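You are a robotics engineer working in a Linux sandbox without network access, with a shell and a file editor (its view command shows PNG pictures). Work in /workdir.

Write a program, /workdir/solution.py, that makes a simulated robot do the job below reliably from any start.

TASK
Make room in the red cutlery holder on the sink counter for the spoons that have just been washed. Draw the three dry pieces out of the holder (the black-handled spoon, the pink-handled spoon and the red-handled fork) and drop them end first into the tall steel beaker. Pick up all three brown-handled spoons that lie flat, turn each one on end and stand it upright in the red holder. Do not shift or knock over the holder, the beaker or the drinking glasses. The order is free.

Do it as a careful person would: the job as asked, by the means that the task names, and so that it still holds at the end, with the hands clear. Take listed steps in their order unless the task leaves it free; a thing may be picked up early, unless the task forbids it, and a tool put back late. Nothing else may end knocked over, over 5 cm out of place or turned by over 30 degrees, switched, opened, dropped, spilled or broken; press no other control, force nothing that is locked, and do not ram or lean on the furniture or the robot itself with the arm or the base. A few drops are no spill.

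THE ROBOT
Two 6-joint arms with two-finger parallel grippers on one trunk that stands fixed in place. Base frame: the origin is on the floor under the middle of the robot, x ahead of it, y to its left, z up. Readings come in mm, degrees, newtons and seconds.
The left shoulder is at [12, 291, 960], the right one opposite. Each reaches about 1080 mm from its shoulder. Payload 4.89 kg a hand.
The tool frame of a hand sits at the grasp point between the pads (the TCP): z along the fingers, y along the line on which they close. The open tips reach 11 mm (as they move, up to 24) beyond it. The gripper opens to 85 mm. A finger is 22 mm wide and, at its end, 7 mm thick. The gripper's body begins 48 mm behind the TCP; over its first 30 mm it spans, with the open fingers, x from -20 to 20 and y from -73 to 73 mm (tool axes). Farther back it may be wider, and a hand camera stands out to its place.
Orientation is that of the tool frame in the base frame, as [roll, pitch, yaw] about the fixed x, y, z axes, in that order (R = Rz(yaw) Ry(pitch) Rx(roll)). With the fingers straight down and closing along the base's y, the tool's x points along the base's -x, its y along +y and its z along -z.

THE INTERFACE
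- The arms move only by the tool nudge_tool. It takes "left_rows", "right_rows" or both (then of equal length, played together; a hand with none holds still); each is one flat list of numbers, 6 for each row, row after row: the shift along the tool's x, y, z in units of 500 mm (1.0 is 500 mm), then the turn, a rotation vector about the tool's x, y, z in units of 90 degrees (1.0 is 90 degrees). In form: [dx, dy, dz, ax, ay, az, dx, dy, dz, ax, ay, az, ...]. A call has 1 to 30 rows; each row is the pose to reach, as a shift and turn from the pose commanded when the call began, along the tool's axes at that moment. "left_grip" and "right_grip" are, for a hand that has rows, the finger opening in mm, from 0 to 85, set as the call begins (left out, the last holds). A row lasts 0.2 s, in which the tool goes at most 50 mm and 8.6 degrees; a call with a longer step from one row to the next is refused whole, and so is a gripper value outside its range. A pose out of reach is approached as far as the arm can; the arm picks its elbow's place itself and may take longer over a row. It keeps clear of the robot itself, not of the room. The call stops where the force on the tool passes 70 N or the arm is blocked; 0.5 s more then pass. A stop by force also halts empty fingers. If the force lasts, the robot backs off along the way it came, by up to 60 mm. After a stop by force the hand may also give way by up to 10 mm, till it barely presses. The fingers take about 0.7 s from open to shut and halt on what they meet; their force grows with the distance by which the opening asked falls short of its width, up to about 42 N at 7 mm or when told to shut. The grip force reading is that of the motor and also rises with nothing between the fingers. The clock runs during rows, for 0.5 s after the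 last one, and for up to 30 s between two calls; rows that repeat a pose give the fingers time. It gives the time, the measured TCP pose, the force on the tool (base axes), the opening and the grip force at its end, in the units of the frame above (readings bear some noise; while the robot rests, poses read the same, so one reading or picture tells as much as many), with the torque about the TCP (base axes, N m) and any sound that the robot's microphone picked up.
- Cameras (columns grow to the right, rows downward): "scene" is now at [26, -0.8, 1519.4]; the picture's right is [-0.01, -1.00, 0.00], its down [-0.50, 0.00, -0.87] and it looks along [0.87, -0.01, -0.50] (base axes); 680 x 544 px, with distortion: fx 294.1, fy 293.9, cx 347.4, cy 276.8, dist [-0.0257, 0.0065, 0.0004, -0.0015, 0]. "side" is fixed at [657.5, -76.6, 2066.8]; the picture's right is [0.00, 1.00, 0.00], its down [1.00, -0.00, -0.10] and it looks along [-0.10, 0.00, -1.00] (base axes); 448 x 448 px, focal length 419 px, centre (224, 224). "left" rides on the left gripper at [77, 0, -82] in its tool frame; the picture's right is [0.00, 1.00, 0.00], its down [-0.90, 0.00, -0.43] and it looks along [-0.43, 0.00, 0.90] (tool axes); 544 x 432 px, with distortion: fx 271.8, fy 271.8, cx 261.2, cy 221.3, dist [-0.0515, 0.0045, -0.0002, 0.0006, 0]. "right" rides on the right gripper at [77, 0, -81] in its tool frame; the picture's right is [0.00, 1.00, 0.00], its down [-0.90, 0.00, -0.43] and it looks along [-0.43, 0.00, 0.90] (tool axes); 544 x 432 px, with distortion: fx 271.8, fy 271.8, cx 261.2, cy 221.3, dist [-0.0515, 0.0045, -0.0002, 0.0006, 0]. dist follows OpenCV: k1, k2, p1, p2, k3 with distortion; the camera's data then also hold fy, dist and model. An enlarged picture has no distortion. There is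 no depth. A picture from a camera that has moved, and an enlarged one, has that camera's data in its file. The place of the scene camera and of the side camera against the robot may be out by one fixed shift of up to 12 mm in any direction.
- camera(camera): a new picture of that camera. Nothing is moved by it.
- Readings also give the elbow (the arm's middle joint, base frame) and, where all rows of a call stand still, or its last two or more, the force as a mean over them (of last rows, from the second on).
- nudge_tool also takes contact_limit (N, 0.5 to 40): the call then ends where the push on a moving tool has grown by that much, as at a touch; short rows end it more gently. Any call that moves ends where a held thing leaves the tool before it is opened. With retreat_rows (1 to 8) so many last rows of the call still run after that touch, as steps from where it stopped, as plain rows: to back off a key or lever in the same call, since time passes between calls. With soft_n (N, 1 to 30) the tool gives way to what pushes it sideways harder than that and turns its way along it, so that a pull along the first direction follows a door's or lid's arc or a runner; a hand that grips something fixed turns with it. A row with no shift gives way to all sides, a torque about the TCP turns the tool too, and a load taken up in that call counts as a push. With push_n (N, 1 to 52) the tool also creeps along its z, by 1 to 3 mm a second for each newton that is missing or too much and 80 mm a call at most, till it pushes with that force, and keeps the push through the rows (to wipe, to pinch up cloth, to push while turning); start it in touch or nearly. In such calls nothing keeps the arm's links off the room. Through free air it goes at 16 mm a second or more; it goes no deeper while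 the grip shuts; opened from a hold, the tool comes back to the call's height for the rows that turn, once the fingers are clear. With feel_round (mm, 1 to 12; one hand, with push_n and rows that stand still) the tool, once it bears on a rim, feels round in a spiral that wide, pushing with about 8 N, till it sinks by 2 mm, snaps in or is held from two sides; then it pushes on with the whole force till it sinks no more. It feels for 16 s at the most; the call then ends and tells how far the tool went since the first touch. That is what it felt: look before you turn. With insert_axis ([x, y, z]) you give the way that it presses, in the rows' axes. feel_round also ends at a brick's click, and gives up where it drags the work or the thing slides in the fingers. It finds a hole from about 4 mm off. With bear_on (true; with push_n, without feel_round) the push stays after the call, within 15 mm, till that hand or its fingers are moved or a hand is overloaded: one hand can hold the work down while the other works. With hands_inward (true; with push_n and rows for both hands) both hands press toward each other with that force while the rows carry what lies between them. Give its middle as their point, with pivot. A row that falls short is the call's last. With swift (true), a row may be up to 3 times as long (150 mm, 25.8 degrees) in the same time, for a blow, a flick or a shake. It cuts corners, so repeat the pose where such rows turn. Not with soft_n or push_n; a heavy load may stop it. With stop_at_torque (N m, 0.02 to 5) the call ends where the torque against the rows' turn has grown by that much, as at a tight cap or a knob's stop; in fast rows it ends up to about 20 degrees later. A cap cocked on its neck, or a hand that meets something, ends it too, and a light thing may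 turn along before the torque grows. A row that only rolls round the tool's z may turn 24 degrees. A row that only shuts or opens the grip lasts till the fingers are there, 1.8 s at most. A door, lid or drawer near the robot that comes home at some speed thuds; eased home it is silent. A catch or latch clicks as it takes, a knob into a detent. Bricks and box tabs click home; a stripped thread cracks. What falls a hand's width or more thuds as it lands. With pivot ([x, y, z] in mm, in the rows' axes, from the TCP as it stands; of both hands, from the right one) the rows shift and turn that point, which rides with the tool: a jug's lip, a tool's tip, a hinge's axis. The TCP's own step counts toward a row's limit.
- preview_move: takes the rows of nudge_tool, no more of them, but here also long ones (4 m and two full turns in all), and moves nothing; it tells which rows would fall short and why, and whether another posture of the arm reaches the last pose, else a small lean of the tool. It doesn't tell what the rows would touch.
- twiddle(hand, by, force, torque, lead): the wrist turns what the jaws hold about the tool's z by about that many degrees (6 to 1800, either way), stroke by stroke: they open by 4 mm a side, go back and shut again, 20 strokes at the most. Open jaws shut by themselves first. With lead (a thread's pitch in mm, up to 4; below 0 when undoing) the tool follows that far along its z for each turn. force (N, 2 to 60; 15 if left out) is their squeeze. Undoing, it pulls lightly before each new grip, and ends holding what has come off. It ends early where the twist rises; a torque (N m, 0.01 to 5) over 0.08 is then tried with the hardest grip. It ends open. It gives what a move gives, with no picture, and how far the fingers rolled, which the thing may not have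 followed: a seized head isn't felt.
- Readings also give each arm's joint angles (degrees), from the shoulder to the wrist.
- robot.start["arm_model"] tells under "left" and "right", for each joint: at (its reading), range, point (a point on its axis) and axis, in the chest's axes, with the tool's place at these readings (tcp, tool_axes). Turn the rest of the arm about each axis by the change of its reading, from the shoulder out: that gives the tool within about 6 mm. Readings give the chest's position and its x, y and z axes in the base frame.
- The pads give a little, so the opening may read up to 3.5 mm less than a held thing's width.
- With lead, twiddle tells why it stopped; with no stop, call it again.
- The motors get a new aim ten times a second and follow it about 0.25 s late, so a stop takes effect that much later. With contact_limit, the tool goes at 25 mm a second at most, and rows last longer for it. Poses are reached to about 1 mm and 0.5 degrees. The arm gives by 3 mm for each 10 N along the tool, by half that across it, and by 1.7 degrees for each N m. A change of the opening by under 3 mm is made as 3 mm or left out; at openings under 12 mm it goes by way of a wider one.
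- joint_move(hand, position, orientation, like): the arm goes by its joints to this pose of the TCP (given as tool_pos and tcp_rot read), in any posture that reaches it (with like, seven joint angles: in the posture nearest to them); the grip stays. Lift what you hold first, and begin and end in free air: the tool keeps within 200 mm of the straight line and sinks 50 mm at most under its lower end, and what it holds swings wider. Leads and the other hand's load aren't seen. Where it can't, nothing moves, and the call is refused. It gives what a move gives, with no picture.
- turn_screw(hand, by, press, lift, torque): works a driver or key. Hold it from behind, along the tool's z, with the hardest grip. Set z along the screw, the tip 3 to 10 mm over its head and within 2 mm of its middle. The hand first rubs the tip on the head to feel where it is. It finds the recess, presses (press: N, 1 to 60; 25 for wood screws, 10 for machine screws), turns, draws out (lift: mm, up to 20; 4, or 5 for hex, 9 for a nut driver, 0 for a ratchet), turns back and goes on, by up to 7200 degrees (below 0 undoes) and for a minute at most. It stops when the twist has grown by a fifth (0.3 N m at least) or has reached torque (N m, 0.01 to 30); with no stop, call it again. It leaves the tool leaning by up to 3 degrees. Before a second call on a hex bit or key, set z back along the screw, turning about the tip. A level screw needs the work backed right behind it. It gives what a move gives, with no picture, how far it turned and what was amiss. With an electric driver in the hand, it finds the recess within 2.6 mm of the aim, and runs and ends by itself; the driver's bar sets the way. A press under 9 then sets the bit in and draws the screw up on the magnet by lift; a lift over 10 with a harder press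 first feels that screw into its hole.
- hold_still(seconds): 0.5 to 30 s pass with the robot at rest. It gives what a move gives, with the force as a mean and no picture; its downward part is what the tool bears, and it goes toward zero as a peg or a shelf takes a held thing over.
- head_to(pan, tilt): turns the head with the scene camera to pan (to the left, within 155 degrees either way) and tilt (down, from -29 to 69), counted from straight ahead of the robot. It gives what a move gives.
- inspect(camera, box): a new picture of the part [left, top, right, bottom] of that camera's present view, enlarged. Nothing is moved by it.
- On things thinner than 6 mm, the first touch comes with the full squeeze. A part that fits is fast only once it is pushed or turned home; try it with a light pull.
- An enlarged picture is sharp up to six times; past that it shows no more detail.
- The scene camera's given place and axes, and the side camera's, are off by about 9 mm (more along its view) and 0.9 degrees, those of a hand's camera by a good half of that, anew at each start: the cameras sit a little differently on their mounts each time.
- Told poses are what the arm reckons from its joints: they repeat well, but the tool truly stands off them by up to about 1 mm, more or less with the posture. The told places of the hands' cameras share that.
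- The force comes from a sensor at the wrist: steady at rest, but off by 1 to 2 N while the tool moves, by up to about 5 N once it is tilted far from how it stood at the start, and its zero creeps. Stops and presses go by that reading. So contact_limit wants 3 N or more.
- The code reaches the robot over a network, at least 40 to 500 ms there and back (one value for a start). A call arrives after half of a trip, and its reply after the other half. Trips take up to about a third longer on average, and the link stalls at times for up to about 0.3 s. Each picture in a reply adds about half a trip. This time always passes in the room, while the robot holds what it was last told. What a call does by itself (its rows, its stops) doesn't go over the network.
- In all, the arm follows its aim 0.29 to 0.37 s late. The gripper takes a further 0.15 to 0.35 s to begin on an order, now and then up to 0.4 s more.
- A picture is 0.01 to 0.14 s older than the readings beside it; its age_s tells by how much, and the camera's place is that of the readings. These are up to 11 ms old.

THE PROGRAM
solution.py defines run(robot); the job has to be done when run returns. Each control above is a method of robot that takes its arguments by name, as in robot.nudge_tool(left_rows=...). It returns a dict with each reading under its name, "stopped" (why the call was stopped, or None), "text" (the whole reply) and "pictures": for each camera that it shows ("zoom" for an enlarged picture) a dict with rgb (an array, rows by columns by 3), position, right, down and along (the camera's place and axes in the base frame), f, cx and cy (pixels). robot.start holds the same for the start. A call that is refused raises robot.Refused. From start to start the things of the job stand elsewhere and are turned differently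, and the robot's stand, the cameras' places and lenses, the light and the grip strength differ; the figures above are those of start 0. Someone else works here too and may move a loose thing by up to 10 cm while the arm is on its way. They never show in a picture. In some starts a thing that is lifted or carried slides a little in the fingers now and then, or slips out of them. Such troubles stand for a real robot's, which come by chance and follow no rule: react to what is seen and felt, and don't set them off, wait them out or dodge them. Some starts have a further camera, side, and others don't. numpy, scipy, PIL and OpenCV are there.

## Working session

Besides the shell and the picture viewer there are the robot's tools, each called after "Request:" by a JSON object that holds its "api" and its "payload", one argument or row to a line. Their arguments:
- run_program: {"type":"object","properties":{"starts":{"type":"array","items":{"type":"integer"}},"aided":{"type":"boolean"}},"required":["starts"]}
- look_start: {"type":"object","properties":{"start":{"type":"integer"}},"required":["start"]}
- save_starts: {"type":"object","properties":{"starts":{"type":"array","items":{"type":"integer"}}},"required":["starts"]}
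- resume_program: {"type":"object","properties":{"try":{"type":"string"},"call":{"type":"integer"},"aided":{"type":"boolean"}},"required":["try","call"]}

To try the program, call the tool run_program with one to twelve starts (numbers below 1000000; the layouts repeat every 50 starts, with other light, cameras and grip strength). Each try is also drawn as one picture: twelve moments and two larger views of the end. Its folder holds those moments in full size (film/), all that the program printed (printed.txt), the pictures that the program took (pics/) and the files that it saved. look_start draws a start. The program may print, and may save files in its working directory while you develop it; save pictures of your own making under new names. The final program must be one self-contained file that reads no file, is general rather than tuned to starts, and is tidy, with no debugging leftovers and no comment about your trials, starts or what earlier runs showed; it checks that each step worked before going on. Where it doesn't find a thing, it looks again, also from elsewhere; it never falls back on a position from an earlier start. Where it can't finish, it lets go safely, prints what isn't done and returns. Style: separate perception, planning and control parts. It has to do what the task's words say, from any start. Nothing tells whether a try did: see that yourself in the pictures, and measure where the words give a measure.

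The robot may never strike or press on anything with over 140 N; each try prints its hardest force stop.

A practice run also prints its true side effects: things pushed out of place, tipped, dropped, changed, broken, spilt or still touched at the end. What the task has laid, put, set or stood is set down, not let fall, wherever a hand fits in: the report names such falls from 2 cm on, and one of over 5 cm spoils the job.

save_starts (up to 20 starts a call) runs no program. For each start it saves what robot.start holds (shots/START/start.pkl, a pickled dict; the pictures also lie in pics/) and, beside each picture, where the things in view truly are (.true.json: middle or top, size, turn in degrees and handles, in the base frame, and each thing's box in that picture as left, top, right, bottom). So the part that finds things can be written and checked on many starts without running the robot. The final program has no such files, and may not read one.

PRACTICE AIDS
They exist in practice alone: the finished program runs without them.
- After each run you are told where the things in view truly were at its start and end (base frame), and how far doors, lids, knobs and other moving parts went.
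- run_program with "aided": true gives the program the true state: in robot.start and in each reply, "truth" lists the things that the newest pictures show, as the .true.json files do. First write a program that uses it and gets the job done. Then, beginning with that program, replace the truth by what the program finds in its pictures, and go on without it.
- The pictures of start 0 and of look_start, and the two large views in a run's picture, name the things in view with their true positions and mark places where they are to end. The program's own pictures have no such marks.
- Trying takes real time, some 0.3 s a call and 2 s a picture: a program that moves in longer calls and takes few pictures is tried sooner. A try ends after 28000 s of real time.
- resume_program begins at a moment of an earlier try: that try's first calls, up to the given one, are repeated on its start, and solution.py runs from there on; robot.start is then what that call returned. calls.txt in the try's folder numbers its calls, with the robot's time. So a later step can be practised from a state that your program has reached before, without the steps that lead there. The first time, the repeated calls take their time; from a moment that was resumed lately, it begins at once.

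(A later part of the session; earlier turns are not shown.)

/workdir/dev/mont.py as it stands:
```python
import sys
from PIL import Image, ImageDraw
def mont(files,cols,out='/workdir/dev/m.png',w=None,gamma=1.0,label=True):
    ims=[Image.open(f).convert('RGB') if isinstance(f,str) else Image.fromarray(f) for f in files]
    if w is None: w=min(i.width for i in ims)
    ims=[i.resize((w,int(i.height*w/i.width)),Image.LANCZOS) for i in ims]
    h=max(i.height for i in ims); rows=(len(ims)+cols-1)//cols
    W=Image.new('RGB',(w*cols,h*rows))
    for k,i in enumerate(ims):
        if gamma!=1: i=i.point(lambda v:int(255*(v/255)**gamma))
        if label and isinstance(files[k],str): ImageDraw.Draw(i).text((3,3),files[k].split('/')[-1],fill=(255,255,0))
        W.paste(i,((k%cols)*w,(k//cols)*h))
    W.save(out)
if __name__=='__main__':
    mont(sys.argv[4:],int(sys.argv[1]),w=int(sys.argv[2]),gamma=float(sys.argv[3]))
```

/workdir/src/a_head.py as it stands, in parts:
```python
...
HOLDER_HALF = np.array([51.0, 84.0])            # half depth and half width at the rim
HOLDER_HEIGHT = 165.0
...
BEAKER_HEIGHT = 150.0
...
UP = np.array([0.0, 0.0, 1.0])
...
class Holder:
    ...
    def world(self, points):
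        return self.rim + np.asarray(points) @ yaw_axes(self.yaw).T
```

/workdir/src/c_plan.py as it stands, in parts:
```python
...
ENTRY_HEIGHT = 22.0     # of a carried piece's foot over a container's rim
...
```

```bash
cd /workdir && cat src/c_plan.py
```

```text
# ==================================================================================================
# Planning
# ==================================================================================================

PAD_HALF_WIDTH = 11.0
ROUTE_MARGIN = 15.0     # clearance on the way
CLOSE_MARGIN = 4.0      # clearance of the hand's body and the arm while the fingers are at work
HOVER = 45.0            # height from which the fingers come down on a lying piece
ENTRY_HEIGHT = 22.0     # of a carried piece's foot over a container's rim
HAND_BODY = np.array([  # spheres [x, y, z, radius] in the tool frame
    [78, 0, -88, 24], [81, 0, -105, 28], [50, 0, -118, 16], [-44, 0, -108, 26],
    [0, 0, -80, 28], [0, 48, -75, 27], [0, -48, -75, 27],
    [0, 0, -125, 42], [0, 0, -165, 42], [0, 0, -205, 44], [0, 0, -242, 48], [0, 0, -270, 48]], float)


def finger_reach(opening):
    """How far the tips reach beyond the TCP; the fingers swing on 57 mm links."""
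    return 24.0 - 0.925 * (57.0 - math.sqrt(57.0 ** 2 - (opening / 2 - 5) ** 2))


def finger_spheres(opening, load=None):
    """Spheres around the fingers and around the piece they hold, in the tool frame."""
    tip = finger_reach(opening)
    spheres = [[0, side * (opening / 2 + out), tip - back, radius] for side in (-1, 1)
               for out, back, radius in ((2, 9, 13), (5, 26, 13), (12, 48, 18))]
    if load:
        spheres += [[*point, 10] for point in load.point(np.linspace(-85, 85, 10))]
    return np.array(spheres, float)


def box_distance(points, low, high):
    outside = np.maximum(np.subtract(low, points), np.subtract(points, high))
    return np.linalg.norm(np.maximum(outside, 0), axis=-1) + np.minimum(outside.max(-1), 0)


def column_distance(points, middle, radius, bottom, top):
    spread = np.linalg.norm(points[..., :2] - middle[:2], axis=-1)
    return box_distance(np.stack([spread, points[..., 2]], -1), (-radius, bottom), (radius, top))


def rest_pose(side):
    return np.array([350.0, side * 440.0, 1310.0, 180.0, 0.0, 0.0])


@dataclass
class Scene:
    """What is known of the counter and the things on it."""
    counter: float = COUNTER_HEIGHT
    holder: Holder = None
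    beaker: np.ndarray = None
    tray: np.ndarray = None
    lying: list = field(default_factory=list)
    free_spots: list = field(default_factory=list)  # places where pieces were found lying

    def distance(self, points):
        """Distance to the nearest obstacle. All beyond the job's own things counts as one."""
        rim, far = self.holder.rim, 5000.0
        spots = np.array([rim, self.beaker, *self.free_spots, *(p.centre for p in self.lying)])
        back, left = spots[:, :2].max(0) + (115, 200)
        right = min(spots[:, 1].min() - 130, -480)
        overhang = (*(HOLDER_HALF + 3), 26)
        distances = [
            points[..., 2] - self.counter,
            box_distance(self.holder.local(points), (*-HOLDER_HALF - 3, -far), overhang),
            column_distance(points, self.beaker, BEAKER_RADII[1] + 6, 0, self.beaker[2] + 42),
            box_distance(points, (back, -far, 0), (far, far, self.counter + 300)),
            box_distance(points, (rim[0] - 100, left, 0), (far, far, self.counter + 450)),
            box_distance(points, (-far, -far, 0), (far, right, self.counter + 230))]
        if self.tray is not None:
            distances += [
                column_distance(points, self.tray, TRAY_RADIUS, 0, self.counter + TRAY_HEIGHT),
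                column_distance(points, self.tray, TRAY_RADIUS - 15, 0, self.counter + GLASS_HEIGHT)]
        return np.min(distances, 0)


class Arm:
    """Reach, joint limits and collision-free routes of one arm, with its elbow up."""

    def __init__(self, model, chest, side, scene):
        base, shoulder, _, elbow, wrist, bend, flange = np.array(model["point"]) + chest
        hinge, bend_axis, tool_axis = np.array(model["axis"])[[1, 5, 6]]
        self.side, self.scene, self.base, self.ranges = side, scene, base, model["range"]
        self.upper = np.linalg.norm(np.cross(elbow - shoulder, hinge))
        self.fore = np.linalg.norm(np.cross(wrist - elbow, hinge))
        self.offset = (bend - base) @ hinge
        self.crank = abs((flange - bend) @ bend_axis)
        self.tool = abs((np.add(model["tcp"], chest) - bend) @ tool_axis)

    def solve(self, poses):
        """Per pose: is it in reach, the arm's azimuth, the last joint, spheres around the links."""
        axes = tool_axes(poses)
        fingers = axes[:, :, 2]
        centre = poses[:, :3] - self.tool * fingers
        out = centre - self.base
        radius = np.maximum(np.linalg.norm(out[:, :2], axis=1), abs(self.offset) + 1)
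        azimuth = np.degrees(np.arctan2(out[:, 1], out[:, 0]) - np.arcsin(self.offset / radius))
        radial, hinge = heading(azimuth), heading(azimuth + 90)
        crank = unit(np.cross(fingers, hinge))
        bend = centre - self.crank * crank
        wrist = bend - self.offset * hinge
        span = np.linalg.norm(wrist - self.base, axis=1)
        forward = ((wrist - self.base) * radial).sum(1)
        rise = np.arctan2(wrist[:, 2] - self.base[2], forward) + np.arccos(np.clip(
            (self.upper ** 2 + span ** 2 - self.fore ** 2) / (2 * self.upper * span), -1, 1))
        elbow = self.base + self.upper * (np.cos(rise)[:, None] * radial + np.sin(rise)[:, None] * UP)
        flexion = np.degrees(np.arccos(np.clip(
            (span ** 2 - self.upper ** 2 - self.fore ** 2) / (2 * self.upper * self.fore), -1, 1)))
        nod = 90 + flexion + np.degrees(np.arctan2(crank[:, 2], (crank * radial).sum(1)) - rise)
        roll = np.degrees(np.arctan2((crank * axes[:, :, 1]).sum(1), -(crank * axes[:, :, 0]).sum(1)))
        fine = ((flexion > 22) & (flexion < self.ranges[3][1] - 18) & (forward > 120)
                & (nod > self.ranges[4][0] + 5) & (nod < self.ranges[4][1] - 5)
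                & (np.abs((fingers * hinge).sum(1)) < 0.88) & (np.abs(roll) < self.ranges[6][1] - 3)
                & (centre[:, 0] > 260))
        links = [(elbow + share * (wrist - elbow), 46) for share in np.linspace(0.15, 1, 8)]
        links += [(elbow + share * self.offset * hinge, 68) for share in (0, 0.6, 1.1)]
        links += [(wrist + share * (bend - wrist), 48) for share in (-0.2, 0.5, 1)]
        links += [(bend + share * (centre - bend), 48) for share in (-0.25, 0.5)]
        spheres = np.stack([np.column_stack([at, np.full(len(at), size)]) for at, size in links], 1)
        return fine, azimuth, roll, spheres

    def clearance(self, poses, fingers=None):
        """Free space around the arm along a run of poses; -inf from where it can't follow them."""
        fine, _, roll, links = self.solve(poses)
        fine[1:] &= np.abs(np.diff(roll)) < 90
        parts = HAND_BODY if fingers is None else np.vstack([HAND_BODY, fingers])
        points = np.hstack([links[..., :3], place(parts[:, :3], poses[:, :3], tool_axes(poses))])
        resting = rest_pose(-self.side)
        distance = np.minimum(self.scene.distance(points),
                              column_distance(points, resting, 170, resting[2] - 20, 5000))
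        return np.where(fine, (distance - np.append(links[0, :, 3], parts[:, 3])).min(1), -np.inf)

    def can_pass(self, start, goal):
        """Whether the arm and the hand's body have room on a straight working move."""
        return self.clearance(between(start, nearest_turn(goal, start), 20, 5)).min() > CLOSE_MARGIN

    def can_wait(self, pose, fingers):
        return self.clearance(pose[None], fingers)[0] > ROUTE_MARGIN

    def unwound(self, pose):
        """The pose with its yaw counted from the wrist's stop, which faces away from the shoulder."""
        azimuth = self.solve(pose[None])[1][0]
        return np.array([*pose[:3], azimuth + (pose[3] - azimuth) % 360, *pose[4:]])

    def route(self, start, goal, fingers):
        """Corner poses of the shortest free way through a small roadmap, or None."""
        start, goal = self.unwound(start), self.unwound(goal)
        front = self.scene.holder.rim[0] - 220
        spots = [start[:2], goal[:2], *((front, self.side * y) for y in (0, 160, 320))]
        heights = [start[2], goal[2], *(self.scene.counter + np.array([150, 270, 380, 440]))]
        turns = [start[3:], goal[3:], (start[3], 0, 0), (goal[3], 0, 0)]
        vias = [self.unwound(np.array([*spot, height, *turn]))
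                for spot, height, turn in itertools.product(spots, heights, turns)]
        nodes = [start, goal] + [via for via in vias if self.can_wait(via, fingers)]
        room = [min(ROUTE_MARGIN, self.clearance(node[None], fingers)[0] - 2) for node in nodes]
        if room[1] < -ROUTE_MARGIN:
            return None
        queue, reached = [(0.0, 0.0, (0,))], set()
        while queue:
            _, cost, path = heapq.heappop(queue)
            here = path[-1]
            if here in reached:
                continue
            if len(path) > 1:
                way = between(nodes[path[-2]], nodes[here], 15, 4)
                needed = max(min(room[here], room[path[-2]]), -ROUTE_MARGIN)
                if self.clearance(way, fingers)[1:].min() < needed:
                    continue
            if here == 1:
                return [nodes[k] for k in path]
            reached.add(here)
            for k in set(range(len(nodes))) - reached:
                total = cost + effort(nodes[here], nodes[k]) + 30
                heapq.heappush(queue, (total + effort(nodes[k], goal), total, path + (k,)))
        return None


def effort(start, goal):
    return float(np.linalg.norm((goal - start) * (1, 1, 1, 3, 3, 3)))


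def nearest_turn(pose, reference):
    return np.concatenate([pose[:3], reference[3:] + wrap(pose[3:] - reference[3:])])


def between(start, goal, step, turn):
    """Evenly spaced poses from start to goal, both included."""
    change = goal - start
    count = max(np.linalg.norm(change[:3]) / step, np.linalg.norm(change[3:]) / turn, 1)
    return np.linspace(start, goal, math.ceil(count) + 1)


def pose_with(tool_point, point, turn):
    """The pose with the given angles that brings a point of the tool to a point of the room."""
    pose = np.array([0.0, 0.0, 0.0, *turn])
    return shifted(pose, point - tool_axes(pose) @ tool_point)


def overhead_views(arm, target, current, fingers):
    """Poses from which the hand's camera looks down on a target, the handiest first."""
    options = []
    for yaw, pitch, distance in itertools.product(range(0, 360, 30), (25, 5, 45), (230, 290, 360)):
        aim = CAMERA_IN_TOOL + distance * SIGHT_IN_TOOL + (0.12 * distance, 0, 0)
        pose = pose_with(aim, target, (yaw, 0, pitch))
        if arm.can_wait(pose, fingers):
            travel = effort(arm.unwound(current), arm.unwound(pose))
            options.append((travel + 8 * distance + 20 * abs(pitch - 25), pose))
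    return [pose for _, pose in sorted(options, key=lambda option: option[0])]


def holder_views(arm, holder, elevation, bearing, fingers):
    """Poses from which the hand's camera looks into the holder from its front."""
    for distance, pitch, skew in itertools.product((210, 260, 330), (56, 48, 64), (0, 15, 30)):
        slope = math.radians(elevation)
        eye = holder.rim + distance * (math.sin(slope) * UP
                                       - math.cos(slope) * heading(holder.yaw + bearing))
        pose = pose_with(CAMERA_IN_TOOL, eye, (holder.yaw + arm.side * skew, 0, pitch))
        if arm.can_wait(pose, fingers):
            yield pose


def hanging_pose(load, foot, yaw, lean=0.0):
    """The pose at which the held piece stands on `foot`, leaning away from the hand."""
    slant = math.degrees(math.atan2(-load.along[2], load.along[0]))
    return pose_with(load.point(-HALF_LENGTH), foot, (yaw, 0.0, 90 - slant - lean))


def as_gripped(piece, pose):
    """The piece in the tool frame, once the pads have centred it and turned it into line."""
    held = piece.into_tool(pose)
    along = unit(held.along * (1, 0, 1))
    across = np.array([0.0, -1.0, 0.0])
    if abs(held.axes[1, 1]) < 0.6:
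        across = np.cross(along, across)
    return replace(held, centre=held.centre * (1, 0, 1),
                   axes=np.column_stack([along, across, np.cross(along, across)]))


@dataclass
class Grip:
    """How to take a piece: the poses before, at and after closing, and the finger openings."""
    before: np.ndarray
    at: np.ndarray
    after: np.ndarray
    opening: float
    width: float


def standing_grips(arm, piece, holder):
    """Ways to take a piece by the end that stands out of the holder and to draw it out."""
    sides = [(piece.axes[:, 1], HEAD_WIDTH[piece.kind], 9), (piece.axes[:, 2], 2 * HALF_THICKNESS, 18)]
    sides.sort(key=lambda side: -abs(side[0] @ heading(holder.yaw + 90)))
    compartment = np.sign(holder.local(piece.centre)[1]) * HOLDER_HALF[1] / 2
    for (closing, width, play), skew, pitch in itertools.product(
            sides, (0, 7, 14, 21, 28), (52, 45, 59, 38, 66)):
        closing = closing * np.sign(closing @ heading(holder.yaw + 90))
        roll = np.clip(math.degrees(math.asin(closing[2])), -8, 8)
        yaw = yaw_of(closing) - 90 + arm.side * skew
        level = holder.rim[2] + 1.5 + abs(math.sin(math.radians(roll))) * ((width + play) / 2 + 7)
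        spot = piece.point((level - piece.centre[2]) / piece.along[2]) + 2 * heading(yaw)
        at = pose_with((-PAD_HALF_WIDTH, 0, finger_reach(width)), spot, (yaw, roll, pitch))
        before = shifted(at, 42 * UP - 22 * heading(yaw))
        after = hanging_pose(as_gripped(piece, at), holder.world((-5, compartment, ENTRY_HEIGHT)),
                             yaw + arm.side * 10)
        if arm.can_pass(before, at) and arm.can_pass(at, after):
            yield Grip(before, at, after, width + play, width)


def next_to_draw(pieces, holder):
    """The piece nearest the hand: no other one leans on it."""
    return min(pieces, key=lambda piece: holder.local(piece.point(HEAD_MIDDLE - 20))[0])


def lying_grip(arm, piece, station, width, yaw, tilt):
    """The grip across a lying piece at a distance from its middle, or None if there is no room."""
    scene, opening = arm.scene, width + 16
    spot = np.append(piece.point(station)[:2], scene.counter)
    at = pose_with((np.sign(tilt) * PAD_HALF_WIDTH, 0, finger_reach(opening)), spot, (yaw, 0, -tilt))
    above = shifted(at, HOVER * UP)
    tips = spot + np.outer((-1, 1), piece.axes[:, 1]) * (opening / 2 + 4)
    if (arm.can_pass(above, at) and arm.clearance(above[None], finger_spheres(opening))[0] > 3
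            and spacing(tips, scene.lying) > 4):
        return Grip(above, at, above, opening, width)
    return None


def spacing(points, pieces):
    """The least level distance from the points to the edge of any of the lying pieces."""
    stations = np.linspace(-88, 80, 22)
    half_widths = np.where(stations > 45, 18.0, 7.0)
    return min(((np.linalg.norm(points[:, None, :2] - piece.point(stations)[:, :2], axis=-1)
                 - half_widths).min() for piece in pieces), default=np.inf)


def head_grip(arm, piece):
    """A grip on a lying piece's head, slanted so that the hand clears a container's rim later."""
    grips = (lying_grip(arm, piece, HALF_LENGTH - depth, HEAD_WIDTH[piece.kind],
                        yaw_of(piece.along), tilt) for tilt, depth in ((32, 18), (24, 14)))
    return next(filter(None, grips), None)


def turning_plan(arm, piece):
    """How to lay a piece down anew, by its handle, so that its head can be gripped.

    Gives the grip, the grip at the new place and the piece as it will lie there, or None.
    """
    scene = arm.scene
    inner = scene.holder.world((-180, 0, 0))
    targets = [piece.centre] + [piece.centre + share * (spot - piece.centre) * (1, 1, 0)
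                                for spot in (inner, *scene.free_spots) for share in (0.3, 0.6, 1)]
    options = sorted(itertools.product(targets, range(-180, 181, 30)),
                     key=lambda option: 2 * np.linalg.norm(option[0] - piece.centre) + abs(option[1]))
    for centre, turn in options:
        moved = replace(piece, centre=centre, axes=yaw_axes(float(turn)) @ piece.axes)
        spine = moved.point(np.linspace(-HALF_LENGTH, HALF_LENGTH, 12))
        if (turn == 0 or spacing(spine, scene.lying) < 30
                or scene.distance(spine + 25 * UP).min() < 25):
            continue
        nearby = [replace(moved, centre=centre + 12 * moved.along, axes=yaw_axes(skew) @ moved.axes)
                  for skew in (0.0, -8.0, 8.0)]
        if not all(head_grip(arm, variant) for variant in nearby):
            continue
        for yaw in yaw_of(piece.along) + np.array([180.0, 0.0]):
            take = lying_grip(arm, piece, -16, HANDLE_WIDTH, yaw, 0)
            put = lying_grip(arm, moved, -16, HANDLE_WIDTH, yaw + turn, 0)
            if take and put and abs(arm.unwound(put.at)[3] - arm.unwound(take.at)[3] - turn) < 1:
                return take, put, moved
    return None


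def insertions(arm, load, entry, feet, yaws):
    """Pairs of poses that lower the held piece from over `entry` to one of (foot, lean)."""
    for yaw, (foot, lean) in itertools.product(yaws, feet):
        above, down = hanging_pose(load, entry, yaw), hanging_pose(load, foot, yaw, lean)
        if arm.can_pass(above, down) and arm.can_pass(down, withdrawn(down)):
            yield above, down


def withdrawn(pose):
    """Where the open hand goes after letting go of a standing piece."""
    return shifted(pose, 55 * UP - 35 * heading(pose[3]))


def holder_insertions(arm, load, holder, taken):
    """Ways to stand the held spoon in the holder; `taken` are the feet of those already in it."""
    for side in sorted((arm.side, -arm.side), key=lambda s: sum(s * foot[1] > 0 for foot in taken)):
        others = [foot[0] for foot in taken if side * foot[1] > 0]
        across = side * (HOLDER_HALF[1] / 2 - 1)
        feet = []
        for lean in (6, 10, 14):
            depth = 33 - 18 * len(others) - 2 * HALF_LENGTH * math.sin(math.radians(lean))
            depth = max(min([depth] + [other - 22 for other in others]), -32)
            feet.append((holder.world((depth, across, HOLDER_FLOOR - HOLDER_HEIGHT)), lean))
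        yield from insertions(arm, load, holder.world((-5, across, ENTRY_HEIGHT)), feet,
                              holder.yaw + arm.side * np.array([0, 8, 16, 24, -8]))


def beaker_insertions(arm, load, beaker, count):
    """Ways to put the held piece into the beaker, beside the `count` that are in it."""
    spot = ((12, -14), (12, 14), (-10, 0))[count % 3]
    for yaw in arm.side * np.array([30.0, 15, 45, 0, 60, 75, -15, -30]):
        offset = yaw_axes(yaw) @ (*spot, BEAKER_FLOOR - BEAKER_HEIGHT)
        yield from insertions(arm, load, beaker + ENTRY_HEIGHT * UP - 4 * heading(yaw),
                              [(beaker + offset, 4)], [yaw])
```

```bash
cd /workdir && cat src/d_ctrl.py && cat dev/wrap.py dev/build.sh dev/lib.py dev/t4.py
```

```text
# ==================================================================================================
# Control
# ==================================================================================================

class Setback(Exception):
    """A step did not work out; the job goes on from a fresh look."""


class Hand:
    """One arm with its gripper and camera."""

    def __init__(self, robot, name, scene):
        self.robot, self.name = robot, name
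        self.side = 1 if name == "left" else -1
        self.arm = Arm(robot.start["arm_model"][name], robot.start["chest position"], self.side, scene)
        self.readings = robot.start
        self.mount = None
        self.load = None        # the held piece, in the tool frame
        self.load_width = 0.0

    @property
    def pose(self):
        turn = Rotation.from_euler("xyz", self.readings[self.name + "_tcp_rot"], degrees=True)
        return hand_pose(self.readings[self.name + "_tool_pos"], turn.as_matrix())

    @property
    def opening(self):
        return self.readings[self.name + "_opening"]

    @property
    def fingers(self):
        return finger_spheres(min(self.opening, 85), self.load)

    def send(self, rows, opening=None, **options):
        options[self.name + "_rows"] = [float(value) for value in np.ravel(rows)]
        if opening is not None:
            options[self.name + "_grip"] = float(opening)
        try:
            self.readings = self.robot.nudge_tool(**options)
        except self.robot.Refused as refusal:
            raise Setback(f"a move was refused: {refusal}") from refusal
        if self.load and self.opening < 0.4 * self.load_width:
            self.load = None
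            raise Setback("the piece slipped out of the fingers")

    def play(self, poses, **options):
        """Go through the poses in one call. True unless the call was stopped."""
        start = self.pose
        axes = tool_axes(start)
        turns = Rotation.from_matrix(axes.T @ tool_axes(poses)).as_rotvec()
        for k in range(1, len(turns)):
            if np.linalg.norm(turns[k] - turns[k - 1]) > np.pi:
                turns[k] -= 2 * np.pi * unit(turns[k])
        self.send(np.hstack([(poses[:, :3] - start[:3]) @ axes / 500, np.degrees(turns) / 90]),
                  **options)
        return self.readings["stopped"] is None

    def follow(self, corners, step, turn, **options):
        poses = np.vstack([between(a, b, step, turn)[1:] for a, b in zip(corners, corners[1:])])
        for part in np.array_split(poses, math.ceil(len(poses) / 22)):
            if not self.play(part, **options):
                raise Setback(f"the {self.name} arm was stopped: {self.readings['stopped']}")
            if effort(self.pose, nearest_turn(part[-1], self.pose)) > 12:
                raise Setback(f"the {self.name} arm fell short of its goal")

    def move(self, goal, step=30.0, **options):
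        """Go straight to a pose nearby."""
        self.follow([self.pose, nearest_turn(goal, self.pose)], step, 5.0, **options)

    def feel(self, goal, step):
        """Go straight towards a pose until something is touched. True if it was."""
        poses = between(self.pose, nearest_turn(goal, self.pose), step, 2.0)[1:]
        return not all(self.play(part, contact_limit=4.0)
                       for part in np.array_split(poses, math.ceil(len(poses) / 30)))

    def travel(self, goals, opening=None):
        """Go round all obstacles to the first of the goals that there is a way to."""
        fingers = self.fingers
        if opening is not None:
            fingers = np.vstack([fingers, finger_spheres(opening)])
        for goal in itertools.islice(goals, 5):
            corners = self.arm.route(self.pose, goal, fingers)
            if corners:
                self.follow(corners, 34.0 if self.load else 42.0, 7.0, opening=opening)
                return
        raise Setback(f"the {self.name} arm has no free way")

    def set_opening(self, opening):
        self.send(np.zeros(6), opening)

    def take(self, piece, grip):
        """Close on the piece and make sure that it is between the pads."""
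        self.set_opening(0)
        if abs(self.opening - grip.width) > 4:
            felt = self.opening
            self.set_opening(grip.opening)
            self.move(grip.before)
            raise Setback(f"the fingers closed to {felt:.0f} mm instead of {grip.width:.0f} mm")
        self.load, self.load_width = as_gripped(piece, self.pose), grip.width

    def let_go(self):
        self.load = None
        self.set_opening(self.load_width + 10)

    def rest(self):
        goal = rest_pose(self.side)
        if effort(self.pose, nearest_turn(goal, self.pose)) > 20:
            self.travel([goal])

    def look(self, points=None):
        """A picture from the hand's camera, enlarged to the given points if there are any."""
        if points is None:
            return View(self.robot.camera(camera=self.name)["pictures"][self.name], self.mount)
        axes = tool_axes(self.pose)
        lens = dict(self.robot.start["pictures"][self.name], right=axes[:, 1],
                    along=axes @ SIGHT_IN_TOOL, down=np.cross(axes @ SIGHT_IN_TOOL, axes[:, 1]),
                    position=self.pose[:3] + axes @ CAMERA_IN_TOOL)
        return View(enlarge(self.robot, self.name, View(lens), points), self.mount)


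def enlarge(robot, camera, view, points):
    """An enlarged picture of the part of a camera's view that holds the points."""
    pixels = view.project(points)
    share = np.clip((np.ptp(pixels, axis=0) / view.size).max(), 0.2, 1.0)
    size = np.floor(share * view.size)
    low = np.clip((pixels.min(0) + pixels.max(0) - size) / 2, 0, view.size - size)
    box = [int(value) for value in (*low, *(low + size))]
    return robot.inspect(camera=camera, box=box)["pictures"]["zoom"]


def block(middle, half):
    """The corners of a box."""
    return middle + np.array(list(itertools.product((-1, 1), repeat=3))) * half


def first(options, what):
    option = next(iter(options), None)
    if option is None:
        raise Setback(f"there is no room to {what}")
    return option


class Job:
    """The steps of the job and their order."""

    def __init__(self, robot):
        self.robot = robot
        self.scene = Scene()
        self.left, self.right = (Hand(robot, name, self.scene) for name in ("left", "right"))
        self.dry = ["spoon", "spoon", "fork"]   # not yet in the beaker
        self.stood = []                         # feet of the washed spoons, in the holder's frame

    # --- Looking ---

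    def survey(self):
        """Find the things on the counter with the head's camera."""
        scene = self.scene
        self.robot.head_to(pan=0, tilt=43)
        whole = View(self.robot.camera(camera="scene")["pictures"]["scene"])
        scene.holder = scene.holder or find_holder(whole, WORK_AREA, scene.counter)
        views = [View(enlarge(self.robot, "scene", whole, block(
            np.array([scene.holder.rim[0] - 90, scene.holder.rim[1] + y, scene.counter]),
            (260, 270, 0)))) for y in (-260, 260)]
        scene.beaker = find_beaker([whole] + views, WORK_AREA, scene.counter)
        scene.tray = find_tray([whole] + views, WORK_AREA, scene.counter)
        scene.lying = find_lying([whole] + views, WORK_AREA, scene.counter, ["spoon"])

    def calibrate(self, hand):
        side, pictures = hand.side, []
        for pose in ((520, side * 270, 1260, 180, 0, 25), (520, -side * 30, 1185, 180, 0, 25),
                     (450, -side * 20, 1185, 180, 0, -10), (560, 0, 1195, 180 - side * 75, 0, 25),
                     (520, side * 40, 1230, 180 - side * 155, 0, 52)):
            hand.travel([np.array(pose, float)])
            pictures.append(self.robot.camera(camera=hand.name)["pictures"][hand.name])
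        hand.mount, self.scene.counter = calibrate(pictures, self.scene.holder.world((-150, -100, 0)))

    def use(self, hand):
        (self.left if hand is self.right else self.right).rest()
        if hand.mount is None:
            self.calibrate(hand)

    def view_holder(self, hand, elevation, bearing):
        scene = self.scene
        hand.travel(holder_views(hand.arm, scene.holder, elevation, bearing, hand.fingers))
        view = hand.look(block(scene.holder.rim, (60, 95, 25)))
        scene.holder = find_holder(view, around(scene.holder.rim, 120), scene.counter)
        return view

    def view_beaker(self, hand):
        scene = self.scene
        hand.travel(overhead_views(hand.arm, scene.beaker, hand.pose, hand.fingers))
        scene.beaker = find_beaker([hand.look()], around(scene.beaker, 190), scene.counter)

    def view_lying(self, hand, piece):
        scene = self.scene
        found = find_lying([hand.look()], around(piece.centre, 220), scene.counter, [piece.kind], 4)
        found = [p for p in found if np.linalg.norm(p.centre - piece.centre) < 130]
        if not found:
            raise Setback("a piece is no longer where it was seen")
        return min(found, key=lambda p: np.linalg.norm(p.centre - piece.centre))

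    def view_load(self, hand):
        pose = hand.pose
        piece = hand.load.out_of_tool(pose)
        view = hand.look(np.vstack([block(piece.point(end), 22) for end in (-110, 75)]))
        pivot = pose[:3] + tool_axes(pose)[:, 2] * 18
        hand.load = find_held(view, piece, pivot).into_tool(pose)

    # --- Taking ---

    def draw(self, hand):
        views = [self.view_holder(hand, 32, 12), self.view_holder(hand, 50, -8)]
        pieces = find_standing(views, self.scene.holder, set(self.dry))
        if not pieces:
            raise Setback("nothing in the holder")
        piece = next_to_draw(pieces, self.scene.holder)
        grip = first(standing_grips(hand.arm, piece, self.scene.holder), "grip a standing piece")
        hand.travel([grip.before], grip.opening)
        hand.look()
        if hand.feel(grip.at, 4.0) and hand.pose[2] > grip.at[2] + 4:
            hand.move(grip.before)
            raise Setback("a finger met something on its way to a standing piece")
        hand.take(piece, grip)
        hand.follow([hand.pose, shifted(hand.pose, 12 * UP), nearest_turn(grip.after, hand.pose)],
                    15, 3)

    def touch_down(self, hand, grip):
        hand.move(shifted(grip.at, 14 * UP))
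        if hand.feel(shifted(grip.at, -3 * UP), 2.0):
            height = hand.pose[2] - grip.at[2]
            if height > 6:
                hand.move(grip.before)
                raise Setback("a finger met something above the counter")
            return height
        return 0.0

    def lift(self, hand, piece, grip):
        height = self.touch_down(hand, grip)
        closing = finger_reach(grip.width) - finger_reach(grip.opening)
        hand.move(shifted(grip.at, (height + closing + 0.2) * UP))
        level = self.scene.counter + height + HALF_THICKNESS
        hand.take(replace(piece, centre=np.append(piece.centre[:2], level)), grip)
        hand.move(grip.after, 15)

    def pick(self, hand, piece):
        scene = self.scene
        scene.lying.remove(piece)
        scene.free_spots.append(piece.centre)
        for _ in range(4):
            hand.travel(overhead_views(hand.arm, piece.centre, hand.pose, finger_spheres(85)), 85)
            piece = self.view_lying(hand, piece)
            grip = head_grip(hand.arm, piece)
            plan = None
            if grip is None:
                plan = first([turning_plan(hand.arm, piece)], "take a lying piece")
                grip = plan[0]
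            hand.set_opening(grip.opening)
            hand.travel([grip.before])
            again = self.view_lying(hand, piece)
            if np.linalg.norm(again.point(HEAD_MIDDLE) - piece.point(HEAD_MIDDLE)) > 8:
                piece = again
                continue
            self.lift(hand, piece, grip)
            if plan is None:
                return
            _, put, piece = plan
            hand.travel([put.before])
            hand.move(shifted(put.at, 14 * UP))
            hand.feel(shifted(put.at, -2 * UP), 2.0)
            hand.let_go()
            hand.move(put.after)
        raise Setback("a lying piece could not be taken")

    # --- Putting ---

    def lower(self, hand, above, down):
        hand.travel([above])
        hand.look()
        hand.feel(shifted(down, 12 * UP), 5.0)
        if hand.pose[2] - down[2] > 30:
            hand.move(above)
            raise Setback("the piece met something on its way down")
        hand.feel(shifted(down, -3 * UP), 2.0)
        hand.look()
        hand.let_go()
        hand.move(withdrawn(hand.pose), 20)
        hand.look()

    def put_in_beaker(self, hand):
        scene, kind = self.scene, hand.load.kind
        self.view_load(hand)
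        above, down = first(beaker_insertions(hand.arm, hand.load, scene.beaker, 3 - len(self.dry)),
                            "reach the beaker")
        hand.travel([above])
        self.view_load(hand)
        scene.beaker = find_beaker([hand.look()], around(scene.beaker, 190), scene.counter)
        above, down = first(beaker_insertions(hand.arm, hand.load, scene.beaker, 3 - len(self.dry)),
                            "reach the beaker")
        self.lower(hand, above, down)
        self.dry.remove(kind)

    def stand_in_holder(self, hand):
        scene = self.scene
        self.view_holder(hand, 42, 0)
        self.view_load(hand)
        above, down = first(holder_insertions(hand.arm, hand.load, scene.holder, self.stood),
                            "reach the holder")
        foot = scene.holder.local(hand.load.out_of_tool(down).point(-HALF_LENGTH))
        self.lower(hand, above, down)
        self.stood.append(foot)

    # --- The whole job ---

    def run(self):
        for hand in (self.left, self.right):
            hand.move(rest_pose(hand.side), 42)
        self.survey()
        self.use(self.right)
        self.view_beaker(self.right)
        while self.dry:
            self.draw(self.right)
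            self.put_in_beaker(self.right)
        while self.scene.lying:
            piece = min(self.scene.lying, key=lambda p: p.centre[1])
            hand = self.left if piece.centre[1] > 0 else self.right
            self.use(hand)
            self.pick(hand, piece)
            self.stand_in_holder(hand)
        self.view_holder(hand, 32, 12)
        self.view_holder(hand, 50, -8)
        hand.rest()


def run(robot):
    Job(robot).run()


# ---- development wrapper ----
import pickle, copy, traceback, time as _time
np.set_printoptions(precision=1, suppress=True, linewidth=200)
LOG=[]; TRUTH={'now':[], 'all':{}, 'n':0}
def _getstate(self):
    d=dict(self.__dict__); d['edge_fields']={}; d['rgb']=cv2.imencode('.png',self.rgb)[1]; return d
_packed={}
def pack(o):
    if isinstance(o,View):
        if id(o) not in _packed: _packed[id(o)]=(o,('View',_getstate(o)))
        return _packed[id(o)][1]
    if isinstance(o,(Piece,Holder)): return (type(o).__name__,copy.deepcopy(o.__dict__))
    if isinstance(o,dict) and 'rgb' in o: return ('Pic',dict(o,rgb=cv2.imencode('.png',o['rgb'])[1]))
    if isinstance(o,list): return [pack(x) for x in o]
    return o
def pcs(T): return [t for t in T if t['name'] in('spoon','fork')]
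def show(t): return f"{t['name'][:4]}({t['centre'][0]:.0f},{t['centre'][1]:.0f},{t['centre'][2]:.0f} y{t['yaw']:.0f} t{t['tilt']} f{t['foot_top_z'][0]:.0f})"
class Proxy:
    def __init__(s,r): s.r=r; s.start=r.start; s.Refused=r.Refused; s.seen=set(); s.note(r.start)
    def note(s,r):
        if 'truth' in r and r.get('pictures'):
            TRUTH['now']=r['truth']; new=[]
            for t in r['truth']:
                if 'centre' in t and t['name'] in('spoon','fork','steel beaker','cutlery holder','glass tray'):
                    TRUTH['all'][t['name']]=t
                    if show(t) not in s.seen: s.seen.add(show(t)); new.append(show(t))
                elif t['name']=='cutlery holder': TRUTH['all'][t['name']]=dict(t,centre=t['top'])
            for t in r['truth']:
                if t['name']=='fork' and 'cutlery holder' not in TRUTH['all']: TRUTH['all']['cutlery holder']={'centre':np.array(t['centre'])-(33,-17,0),'yaw':-90}
            if new: print('     T',' '.join(new))
            for p in r['pictures'].values(): p['truth']=r['truth']
    def __getattr__(s,n):
        def call(**k):
            r=getattr(s.r,n)(**k); TRUTH['n']+=1
            if n=='nudge_tool':
                h='left' if 'left_rows' in k else 'right'
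                R=Rotation.from_euler('xyz',r[h+'_tcp_rot'],degrees=True).as_matrix()
                print(f"   #{TRUTH['n']} t{r['time']} {h[0]}",hand_pose(r[h+'_tool_pos'],R),'o',r[h+'_opening'],'F',r[h+'_contact_force'],'q7',r[h+'_joint angles'][6],(r['stopped'] or '')[:110],[l for l in r['text'].split('\n') if 'sound' in l or 'heard' in l] or '')
            elif r.get('pictures'):
                s.note(r)
                for c,p in r['pictures'].items(): p['call']=TRUTH['n']
            return r
        return call
_vi=View.__init__
def _init(self,picture,*a):
    _vi(self,picture,*a); self.truth=picture.get('truth',[]); self.call=picture.get('call')
View.__init__=_init
def true_piece(t):
    el=math.radians(t['tilt']); y=t['yaw']
    u=heading(y)*abs(math.cos(el))+UP*math.sin(el); b=np.cross(UP,heading(y))*(1 if t['tilt']<=90 else -1)
    return Piece(t['name'],np.array(t['centre']),np.stack([u,b,np.cross(u,b)],-1),1.0,True)
def vt(views): return list({show(t):t for v in views for t in pcs(v.truth)}.values())
def t_held(view,piece,pivot):
    T=pcs(view.truth); t=min(T,key=lambda t:np.linalg.norm(t['centre']-piece.centre))
    c=np.array(t['centre']); top=piece.point((pivot-piece.centre)@piece.along); b=piece.axes[:,1]; c=c-b*((c-piece.centre)@b); u=unit(top-c)
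    return replace(piece,centre=c,axes=np.stack([u,b,np.cross(u,b)],-1))
FAKE={'find_holder':lambda v,a,c,*r:Holder(np.array([*TRUTH['all']['cutlery holder']['centre'][:2],1085.]),TRUTH['all']['cutlery holder']['yaw']+90),
 'find_beaker':lambda v,a,c,*r:np.array([*TRUTH['all']['steel beaker']['centre'][:2],1070.]),
 'find_tray':lambda v,a,c:np.array([*TRUTH['all']['cutlery holder']['centre'][:2],940.])+(40,-305,0),
 'find_lying':lambda v,*a:[true_piece(t) for t in vt(v) if t['centre'][2]<945],
 'find_standing':lambda v,h,k:[true_piece(t) for t in vt(v) if (abs(h.local(np.array(t['centre']))[:2])<HOLDER_HALF).all()],
 'find_held':t_held}
def desc(o):
    if isinstance(o,Piece): return f"{o.kind}{'B' if o.brown else ''}{o.centre} y{yaw_of(o.along):.0f} e{math.degrees(math.asin(o.along[2])):.0f} s{o.score:.2f}"
    if isinstance(o,Holder): return f"{o.rim} y{o.yaw:.1f}"
    if isinstance(o,(list,tuple)): return '; '.join(desc(x) for x in o)
    return str(o)
def hook(name):
    real=globals()[name]
    def f(*a):
        args=pack(list(a))
        out=FAKE[name](*a) if name in USE_TRUTH else real(*a)
        LOG.append((name,TRUTH['n'],args,pack(out)))
        print('  ',name,desc(out),('was '+desc(a[1])) if name=='find_held' else '')
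        return out
    globals()[name]=f
for _n in [n for n in list(globals()) if n.startswith('find_') or n.endswith('_in_place') or n in('calibrate','refine_holder')]: hook(_n)
def trace(cls,name):
    real=getattr(cls,name)
    def f(self,*a,**k):
        print('>',name,*[x.name if isinstance(x,Hand) else desc(x) for x in a if isinstance(x,(Hand,Piece))])
        return real(self,*a,**k)
    setattr(cls,name,f)
for _n in('survey','draw','pick','put_in_beaker','stand_in_holder','lower','lift','recover'):
    if hasattr(Job,_n): trace(Job,_n)
_look=Hand.look
def look(self,*a):
    v=_look(self,*a); v.hand_pose=self.pose; v.hand_opening=self.opening; LOG.append(('look',TRUTH['n'],pack([v,self.load]),None)); return v
Hand.look=look
_run=run
def run(robot):
    import io,contextlib
    buf=io.StringIO()
    try:
        with contextlib.redirect_stdout(buf): _run(Proxy(robot))
    except Exception: buf.write('\n'.join(l.strip() for l in traceback.format_exc().split('\n') if '~~' not in l and '^^' not in l and 'real(' not in l and ', in f' not in l)[-450:])
    pickle.dump(LOG,open('log.pkl','wb')); open('trace.txt','w').write(buf.getvalue())
    print('\n'.join(l for l in buf.getvalue().split('\n') if l and l[0] not in ' >')[-900:])
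#!/bin/bash
# usage: build.sh final | dev [truth names]
cd /workdir
cat src/a_head.py src/b_perc.py src/c_plan.py src/d_ctrl.py > solution.py
if [ "$1" != final ]; then echo "USE_TRUTH='$2'.split()" >> solution.py; cat dev/wrap.py >> solution.py; fi
python3 -c "import solution"
import pickle,time,sys,json,glob,os
sys.path.insert(0,'/workdir/dev')
exec(''.join(open(f'/workdir/src/{n}.py').read() for n in('a_head','b_perc','c_plan','d_ctrl')))
from mont import mont
np.set_printoptions(precision=1,suppress=True,linewidth=200)
def things(s):
    th={}
    for f in glob.glob(f'/workdir/shots/{s}/pics/*.true.json'):
        for t in json.load(open(f))['things']:
            if 'centre' in t: th[(t['name'],tuple(t['centre']))]=t
    return list(th.values())
def true_piece(t):
    el=math.radians(t['tilt']); y=t['yaw']
    u=heading(y)*abs(math.cos(el))+UP*math.sin(el); b=np.cross(UP,heading(y))*(1 if t['tilt']<=90 else -1)
    return Piece(t['name'],np.array(t['centre']),np.stack([u,b,np.cross(u,b)],-1),1.0,True)
def layout(s):
    T=things(s); d=pickle.load(open(f'/workdir/shots/{s}/start.pkl','rb'))
    f=[t for t in T if t['name']=='fork'][0]['centre']; H=np.array([f[0]-33,f[1]+17,1085.])
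    sc=Scene(920.,Holder(H,0.),np.array([*[t for t in T if t['name']=='steel beaker'][0]['centre'][:2],1070.]),H+(40,-305,-145))
    P=[true_piece(t) for t in T if t['name'] in('spoon','fork')]
    sc.lying=[p for p in P if p.centre[2]<950]
    arms={n:Arm(d['arm_model'][n],d['chest position'],k,sc) for n,k in(('left',1),('right',-1))}
    return sc,arms,[p for p in P if p.centre[2]>950],d
def unpack(o):
    if isinstance(o,tuple) and len(o)==2 and isinstance(o[0],str) and o[0] in('View','Piece','Holder','Pic'):
        d=dict(o[1])
        if 'rgb' in d: d['rgb']=cv2.imdecode(d['rgb'],-1)
        if o[0]=='Pic': return d
        x=object.__new__(globals()[o[0]]); x.__dict__.update(d)
        if o[0]=='View': x.edge_fields={}
        return x
    if isinstance(o,list): return [unpack(x) for x in o]
    return o
def entries(run,*names):
    for name,n,a,out in pickle.load(open(run+'/log.pkl','rb')):
        if name in names: yield name,n,unpack(a),unpack(out)
from lib import *
for s in range(30):
    sc,arms,st,d=layout(s); A=arms['right']; out=[]; t0=time.time()
    for e,b in((32,12),(50,-8)):
        if next(holder_views(A,sc.holder,e,b,finger_spheres(85)),None) is None: out.append('NOVIEW')
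    for k in range(3):
        p=next_to_draw(st,sc.holder); st.remove(p)
        g=next(standing_grips(A,p,sc.holder),None)
        if g is None: out.append('NOGRIP'); continue
        L=as_gripped(p,g.at); i=next(beaker_insertions(A,L,sc.beaker,k),None)
        r=i and A.route(g.after,i[0],finger_spheres(30,L))
        out.append(f"{p.kind[0]}{g.at[3]:.0f}/{g.at[5]:.0f}w{g.width:.0f}>"+(f"{i[0][3]:.0f}r{len(r) if r else 'NONE'}" if i else 'NOINS'))
    taken=[]
    for p in sorted(sc.lying,key=lambda p:p.centre[1]):
        sc.lying.remove(p); sc.free_spots.append(p.centre); o=''
        for n,A in arms.items():
            g=head_grip(A,p); q=p
            if g: o+=f'{n[0]}{-g.at[5]:.0f}'
            elif (n=='left')==(p.centre[1]>0):
                pl=turning_plan(A,p)
                if pl: q=pl[2]; g=head_grip(A,q); o+=f'{n[0]}T{wrap(yaw_of(q.along)-yaw_of(p.along)):.0f}d{np.linalg.norm(q.centre-p.centre):.0f}'
                else: o+='NOTURN'
            if g:
                L=as_gripped(q,g.at); i=next(holder_insertions(A,L,sc.holder,taken),None)
                if i: ft=sc.holder.local(L.out_of_tool(i[1]).point(-92.5)); r=A.route(g.after,i[0],finger_spheres(30,L)); o+=f"({ft[0]:.0f},{ft[1]:.0f})r{len(r) if r else 'NONE'}"
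                else: o+='NOINS'
        taken.append(ft); out.append(o)
    print(s,' '.join(out),round(time.time()-t0,1))
```

```bash
cd /workdir && python3 - <<'E'
import re
p='src/c_plan.py'; s=open(p).read()
s=s.replace("ENTRY_HEIGHT = 22.0     # of a carried piece's foot over a container's rim","STANDING_HEIGHT = 191.0 # that cutlery in a container reaches above the counter\nCARRY_HEIGHT = 197.0    # of a carried piece's foot above the counter")
s=s.replace("overhang = (*(HOLDER_HALF + 3), 26)","overhang = (*(HOLDER_HALF + 3), STANDING_HEIGHT - HOLDER_HEIGHT)")
s=s.replace("0, self.beaker[2] + 42)","0, self.counter + STANDING_HEIGHT)")
s=s.replace("holder.world((-5, compartment, ENTRY_HEIGHT))","holder.world((-5, compartment, CARRY_HEIGHT - HOLDER_HEIGHT))")
s=s.replace("holder.world((-5, across, ENTRY_HEIGHT))","holder.world((-5, across, CARRY_HEIGHT - HOLDER_HEIGHT))")
s=s.replace("beaker + ENTRY_HEIGHT * UP","beaker + (CARRY_HEIGHT - BEAKER_HEIGHT) * UP")
open(p,'w').write(s)
E
cd dev && python3 t4.py
```

```text
0 s-1/52w30>-30r2 s9/52w30>-30r2 f0/52w19>-30r2 l32(1,41)r3r32(1,-41)r3 lT-60d0(1,41)r4 lT-30d0(-21,41)r3 2.3
1 s-1/52w30>-30r2 s9/52w30>-30r2 f0/52w19>-30r2 r32(1,-41)r4 rT60d0(1,41)r3 l32(-21,41)r3 2.9
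2 s-1/52w30>-30r2 s9/52w30>-30r2 f0/52w19>-30r2 rT-120d0(1,-41)r3 l32(1,41)r3r32(1,41)r3 l32(-21,41)r3r32(-21,-41)r4 2.7
3 s-1/52w30>-30r2 s9/52w30>-30r2 f0/52w19>-30r2 r32(1,-41)r3 l32(1,41)r3r32(1,41)r3 l32(-21,41)r4r32(-21,-41)r3 2.5
4 s-1/52w30>-30r2 s9/52w30>-30r2 f0/52w19>-30r2 l32(1,41)r3r32(1,-41)r3 l32(1,41)r3r32(1,41)r4 lT-120d0(-21,41)r3 3.8
5 s-1/52w30>-30r2 s9/52w30>-30r2 f0/52w19>-30r2 rT90d0(1,-41)r4 lT-60d0(1,41)r4 lT-30d0(-21,41)r3 2.0
6 s-1/52w30>-30r2 s9/52w30>-30r2 f0/52w19>-30r2 l32(1,41)r3r32(1,-41)r3 lT60d0(1,41)r3 l32(-21,41)r3 1.8
7 s-1/52w30>-30r2 s9/52w30>-30r2 f0/52w19>-30r2 l32(1,41)r3r32(1,-41)r3 lT-60d0(1,41)r4 l32(-21,41)r3 2.2
8 s-1/52w30>-30r2 s9/52w30>-30r2 f0/52w19>-30r2 l32(1,41)r4r24NOINS lT-60d0(1,-41)r4 lT-180d0(-21,41)r4 2.5
9 s-1/52w30>-45r2 s9/52w30>-30r2 f0/52w19>-30r2 l32(1,41)r3r32(1,-41)r3 lT-60d0(-21,-41)r5 l32(1,41)r3 2.7
10 s-1/52w30>NOINS s9/52w30>-30r2 f0/52w19>-30r2 rT-120d0(1,-41)r3 l32(1,41)r3r32(1,41)r3 lT30d0(-21,41)r3 2.0
11 s-1/52w30>-30r2 s9/52w30>-30r2 f0/52w19>-30r2 l32(1,41)r3r32(1,-41)r4 lT-60d0(1,41)r4 l24(-21,41)r3 3.5
12 s-1/52w30>-30r2 s9/52w30>-30r2 f0/52w19>-30r2 rT90d0(1,-41)r4 lT60d0(1,41)r3 NOTURN 2.6
13 s-1/52w30>-15r2 s9/52w30>-30r2 f0/52w19>-30r2 l32(1,41)r3r32(1,-41)r3 lT30d0(1,41)r3 lT30d0(-21,41)r3 2.0
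14 s-1/52w30>-30r2 s9/52w30>-30r2 f0/52w19>-30r2 NOTURN lT-30d0(1,-41)r3 NOTURN 2.3
15 s-1/52w30>-30r2 s16/45w30>-30r2 f0/52w19>-30r2 rT60d0(1,-41)r3 lT-60d0(1,41)r4 lT-60d0(-21,41)r3 2.5
16 s-1/52w30>-30r2 s9/45w30>-30r2 f0/52w19>-30r2 l32(1,41)r3r32(1,-41)r3 lT60d0(1,41)r3 l32(-21,41)r3r32(-21,-41)r3 2.7
17 s-1/52w30>-15r2 s9/52w30>-30r2 f0/52w19>-30r2 NOTURN lT60d0(1,41)r3 l32(-21,41)r4r32(-32,-41)r3 2.0
18 s-1/52w30>-30r2 s9/52w30>-30r2 f0/52w19>-30r2 rT-90d0(1,-41)r3 l32(1,41)r3r32(1,41)r3 lT30d0(-21,41)r3 2.1
19 s-1/52w30>-30r2 s9/52w30>-30r2 f0/52w19>-30r2 l32(1,41)r3r32(1,-41)r4 lT60d0(1,41)r3 l32(-21,41)r3 2.6
20 s-1/52w30>-30r2 s9/45w30>-30r2 f0/52w19>-30r2 rT-150d0(1,-41)r3 l32(1,41)r3r32(1,41)r3 l32(-21,41)r4r32(-21,-41)r3 2.2
21 s-1/52w30>-30r2 s16/45w30>-30r2 f0/52w19>-30r2 rT60d0(1,-41)r4 l32(1,41)r3 lT60d0(-21,41)r3 1.9
22 s-1/52w30>-30r2 s9/52w30>-30r2 f0/52w19>-30r2 rT30d0(1,-41)r3 l32(1,41)r3r32(1,41)r3 l32(-21,41)r3r32(-21,-41)r3 2.8
23 s-1/52w30>-30r2 s9/52w30>-30r2 f0/52w19>-30r2 rT60d0(1,-41)r4 lT-60d0(1,41)r3 lT60d0(-21,41)r3 2.6
24 s-1/52w30>-45r2 s9/52w30>-45r2 f0/52w19>-30r2 rT-30d0(1,-41)r3 l32(1,41)r3r32(1,41)r3 lT60d0(-21,41)r3 1.9
25 s-1/52w30>-30r2 s9/52w30>-30r2 f0/52w19>-30r2 rT-60d0(1,-41)r3 l32(1,41)r3r32(1,41)r3 lT-90d0(-21,41)r3 2.1
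26 s-1/52w30>-30r2 s9/52w30>-30r2 f0/52w19>-30r2 rT90d0(1,-41)r4 l32(1,41)r3r32(1,41)r3 l32(-21,41)r3 2.7
27 s-1/52w30>-30r2 s9/52w30>-30r2 f0/52w19>-30r2 rT120d0(1,-41)r3 lT-90d0(1,41)r4 lT30d0(-21,41)r3 2.3
28 s-1/52w30>-45r2 s9/52w30>-45r2 f0/52w19>-30r2 l32(1,41)r3r32(1,-41)r3 lT-60d0(1,41)r3 lT60d0(-21,41)r4 2.3
29 s-1/52w30>-15r2 s9/52w30>-30r2 f0/52w19>-30r2 rT-180d0(1,-41)r3 lT60d0(1,41)r3 l32(-21,41)r4 1.4
```

```bash
cd /workdir && dev/build.sh dev "find_holder find_beaker find_tray find_lying find_standing find_held"
```

```text
(no output)
```

Request:
{"api": "run_program", "payload": {
  "starts": [0,3],
  "aided": true
}}

```text
start 0: the program ran to its end; ended at 460 s after 206 calls; force stops 0; side effects: none; picture: runs/008_start0/film.png
truly, at the start (base frame, mm): spoon middle [791.0, 1.0, 1011.0], turned -1.0 degrees; steel beaker middle [633.0, -370.0, 995.0], turned -99.0 degrees; fork middle [823.0, 3.0, 1016.0], turned 0.0 degrees; spoon middle [804.0, 39.0, 1013.0], turned 16.0 degrees; spoon middle [721.0, 349.0, 927.0], turned -39.0 degrees; cutlery holder top [790.0, 20.0, 924.0], turned -90.0 degrees; spoon middle [580.0, 60.0, 924.0], turned 0.0 degrees; spoon middle [607.0, -29.0, 924.0], turned -168.0 degrees
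truly, at the end (base frame, mm): spoon middle [651.0, -395.0, 1016.0], turned -30.0 degrees; steel beaker middle [633.0, -370.0, 995.0], turned -99.0 degrees; fork middle [642.0, -374.0, 1015.0], turned -26.0 degrees; spoon middle [661.0, -370.0, 1016.0], turned -31.0 degrees; spoon middle [806.0, 61.0, 1015.0], turned 0.0 degrees; cutlery holder top [790.0, 20.0, 924.0], turned -90.0 degrees; spoon middle [819.0, 62.0, 1016.0], turned 0.0 degrees; spoon middle [813.0, -21.0, 1014.0], turned 0.0 degrees

start 3: the program ran to its end; ended at 385 s after 177 calls; force stops 0; side effects: none; picture: runs/008_start3/film.png
truly, at the start (base frame, mm): spoon middle [741.0, 1.0, 1011.0], turned -1.0 degrees; steel beaker middle [535.0, -314.0, 995.0], turned -5.0 degrees; fork middle [773.0, 3.0, 1016.0], turned 0.0 degrees; spoon middle [754.0, 38.0, 1013.0], turned 16.0 degrees; spoon middle [699.0, 290.0, 927.0], turned -136.0 degrees; cutlery holder top [740.0, 20.0, 924.0], turned -90.0 degrees; spoon middle [503.0, 25.0, 924.0], turned -179.0 degrees; spoon middle [546.0, -134.0, 924.0], turned -3.0 degrees
truly, at the end (base frame, mm): spoon middle [553.0, -338.0, 1016.0], turned -26.0 degrees; steel beaker middle [535.0, -314.0, 995.0], turned -5.0 degrees; fork middle [546.0, -319.0, 1015.0], turned -29.0 degrees; spoon middle [559.0, -321.0, 1016.0], turned -41.0 degrees; spoon middle [750.0, 60.0, 1013.0], turned -2.0 degrees; cutlery holder top [740.0, 20.0, 924.0], turned -90.0 degrees; spoon middle [762.0, 61.0, 1014.0], turned 0.0 degrees; spoon middle [764.0, -21.0, 1014.0], turned 0.0 degrees
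truly, parts that move: kitchen tap handle turns from 0 (shut) to 90 (open) degrees: -0 at the start, -0 to -0 on the way, -0 at the end; kitchen tap spout turns from -30 (shut) to 30 (open) degrees: 0 at the start, 0 to 0 on the way, 0 at the end
```

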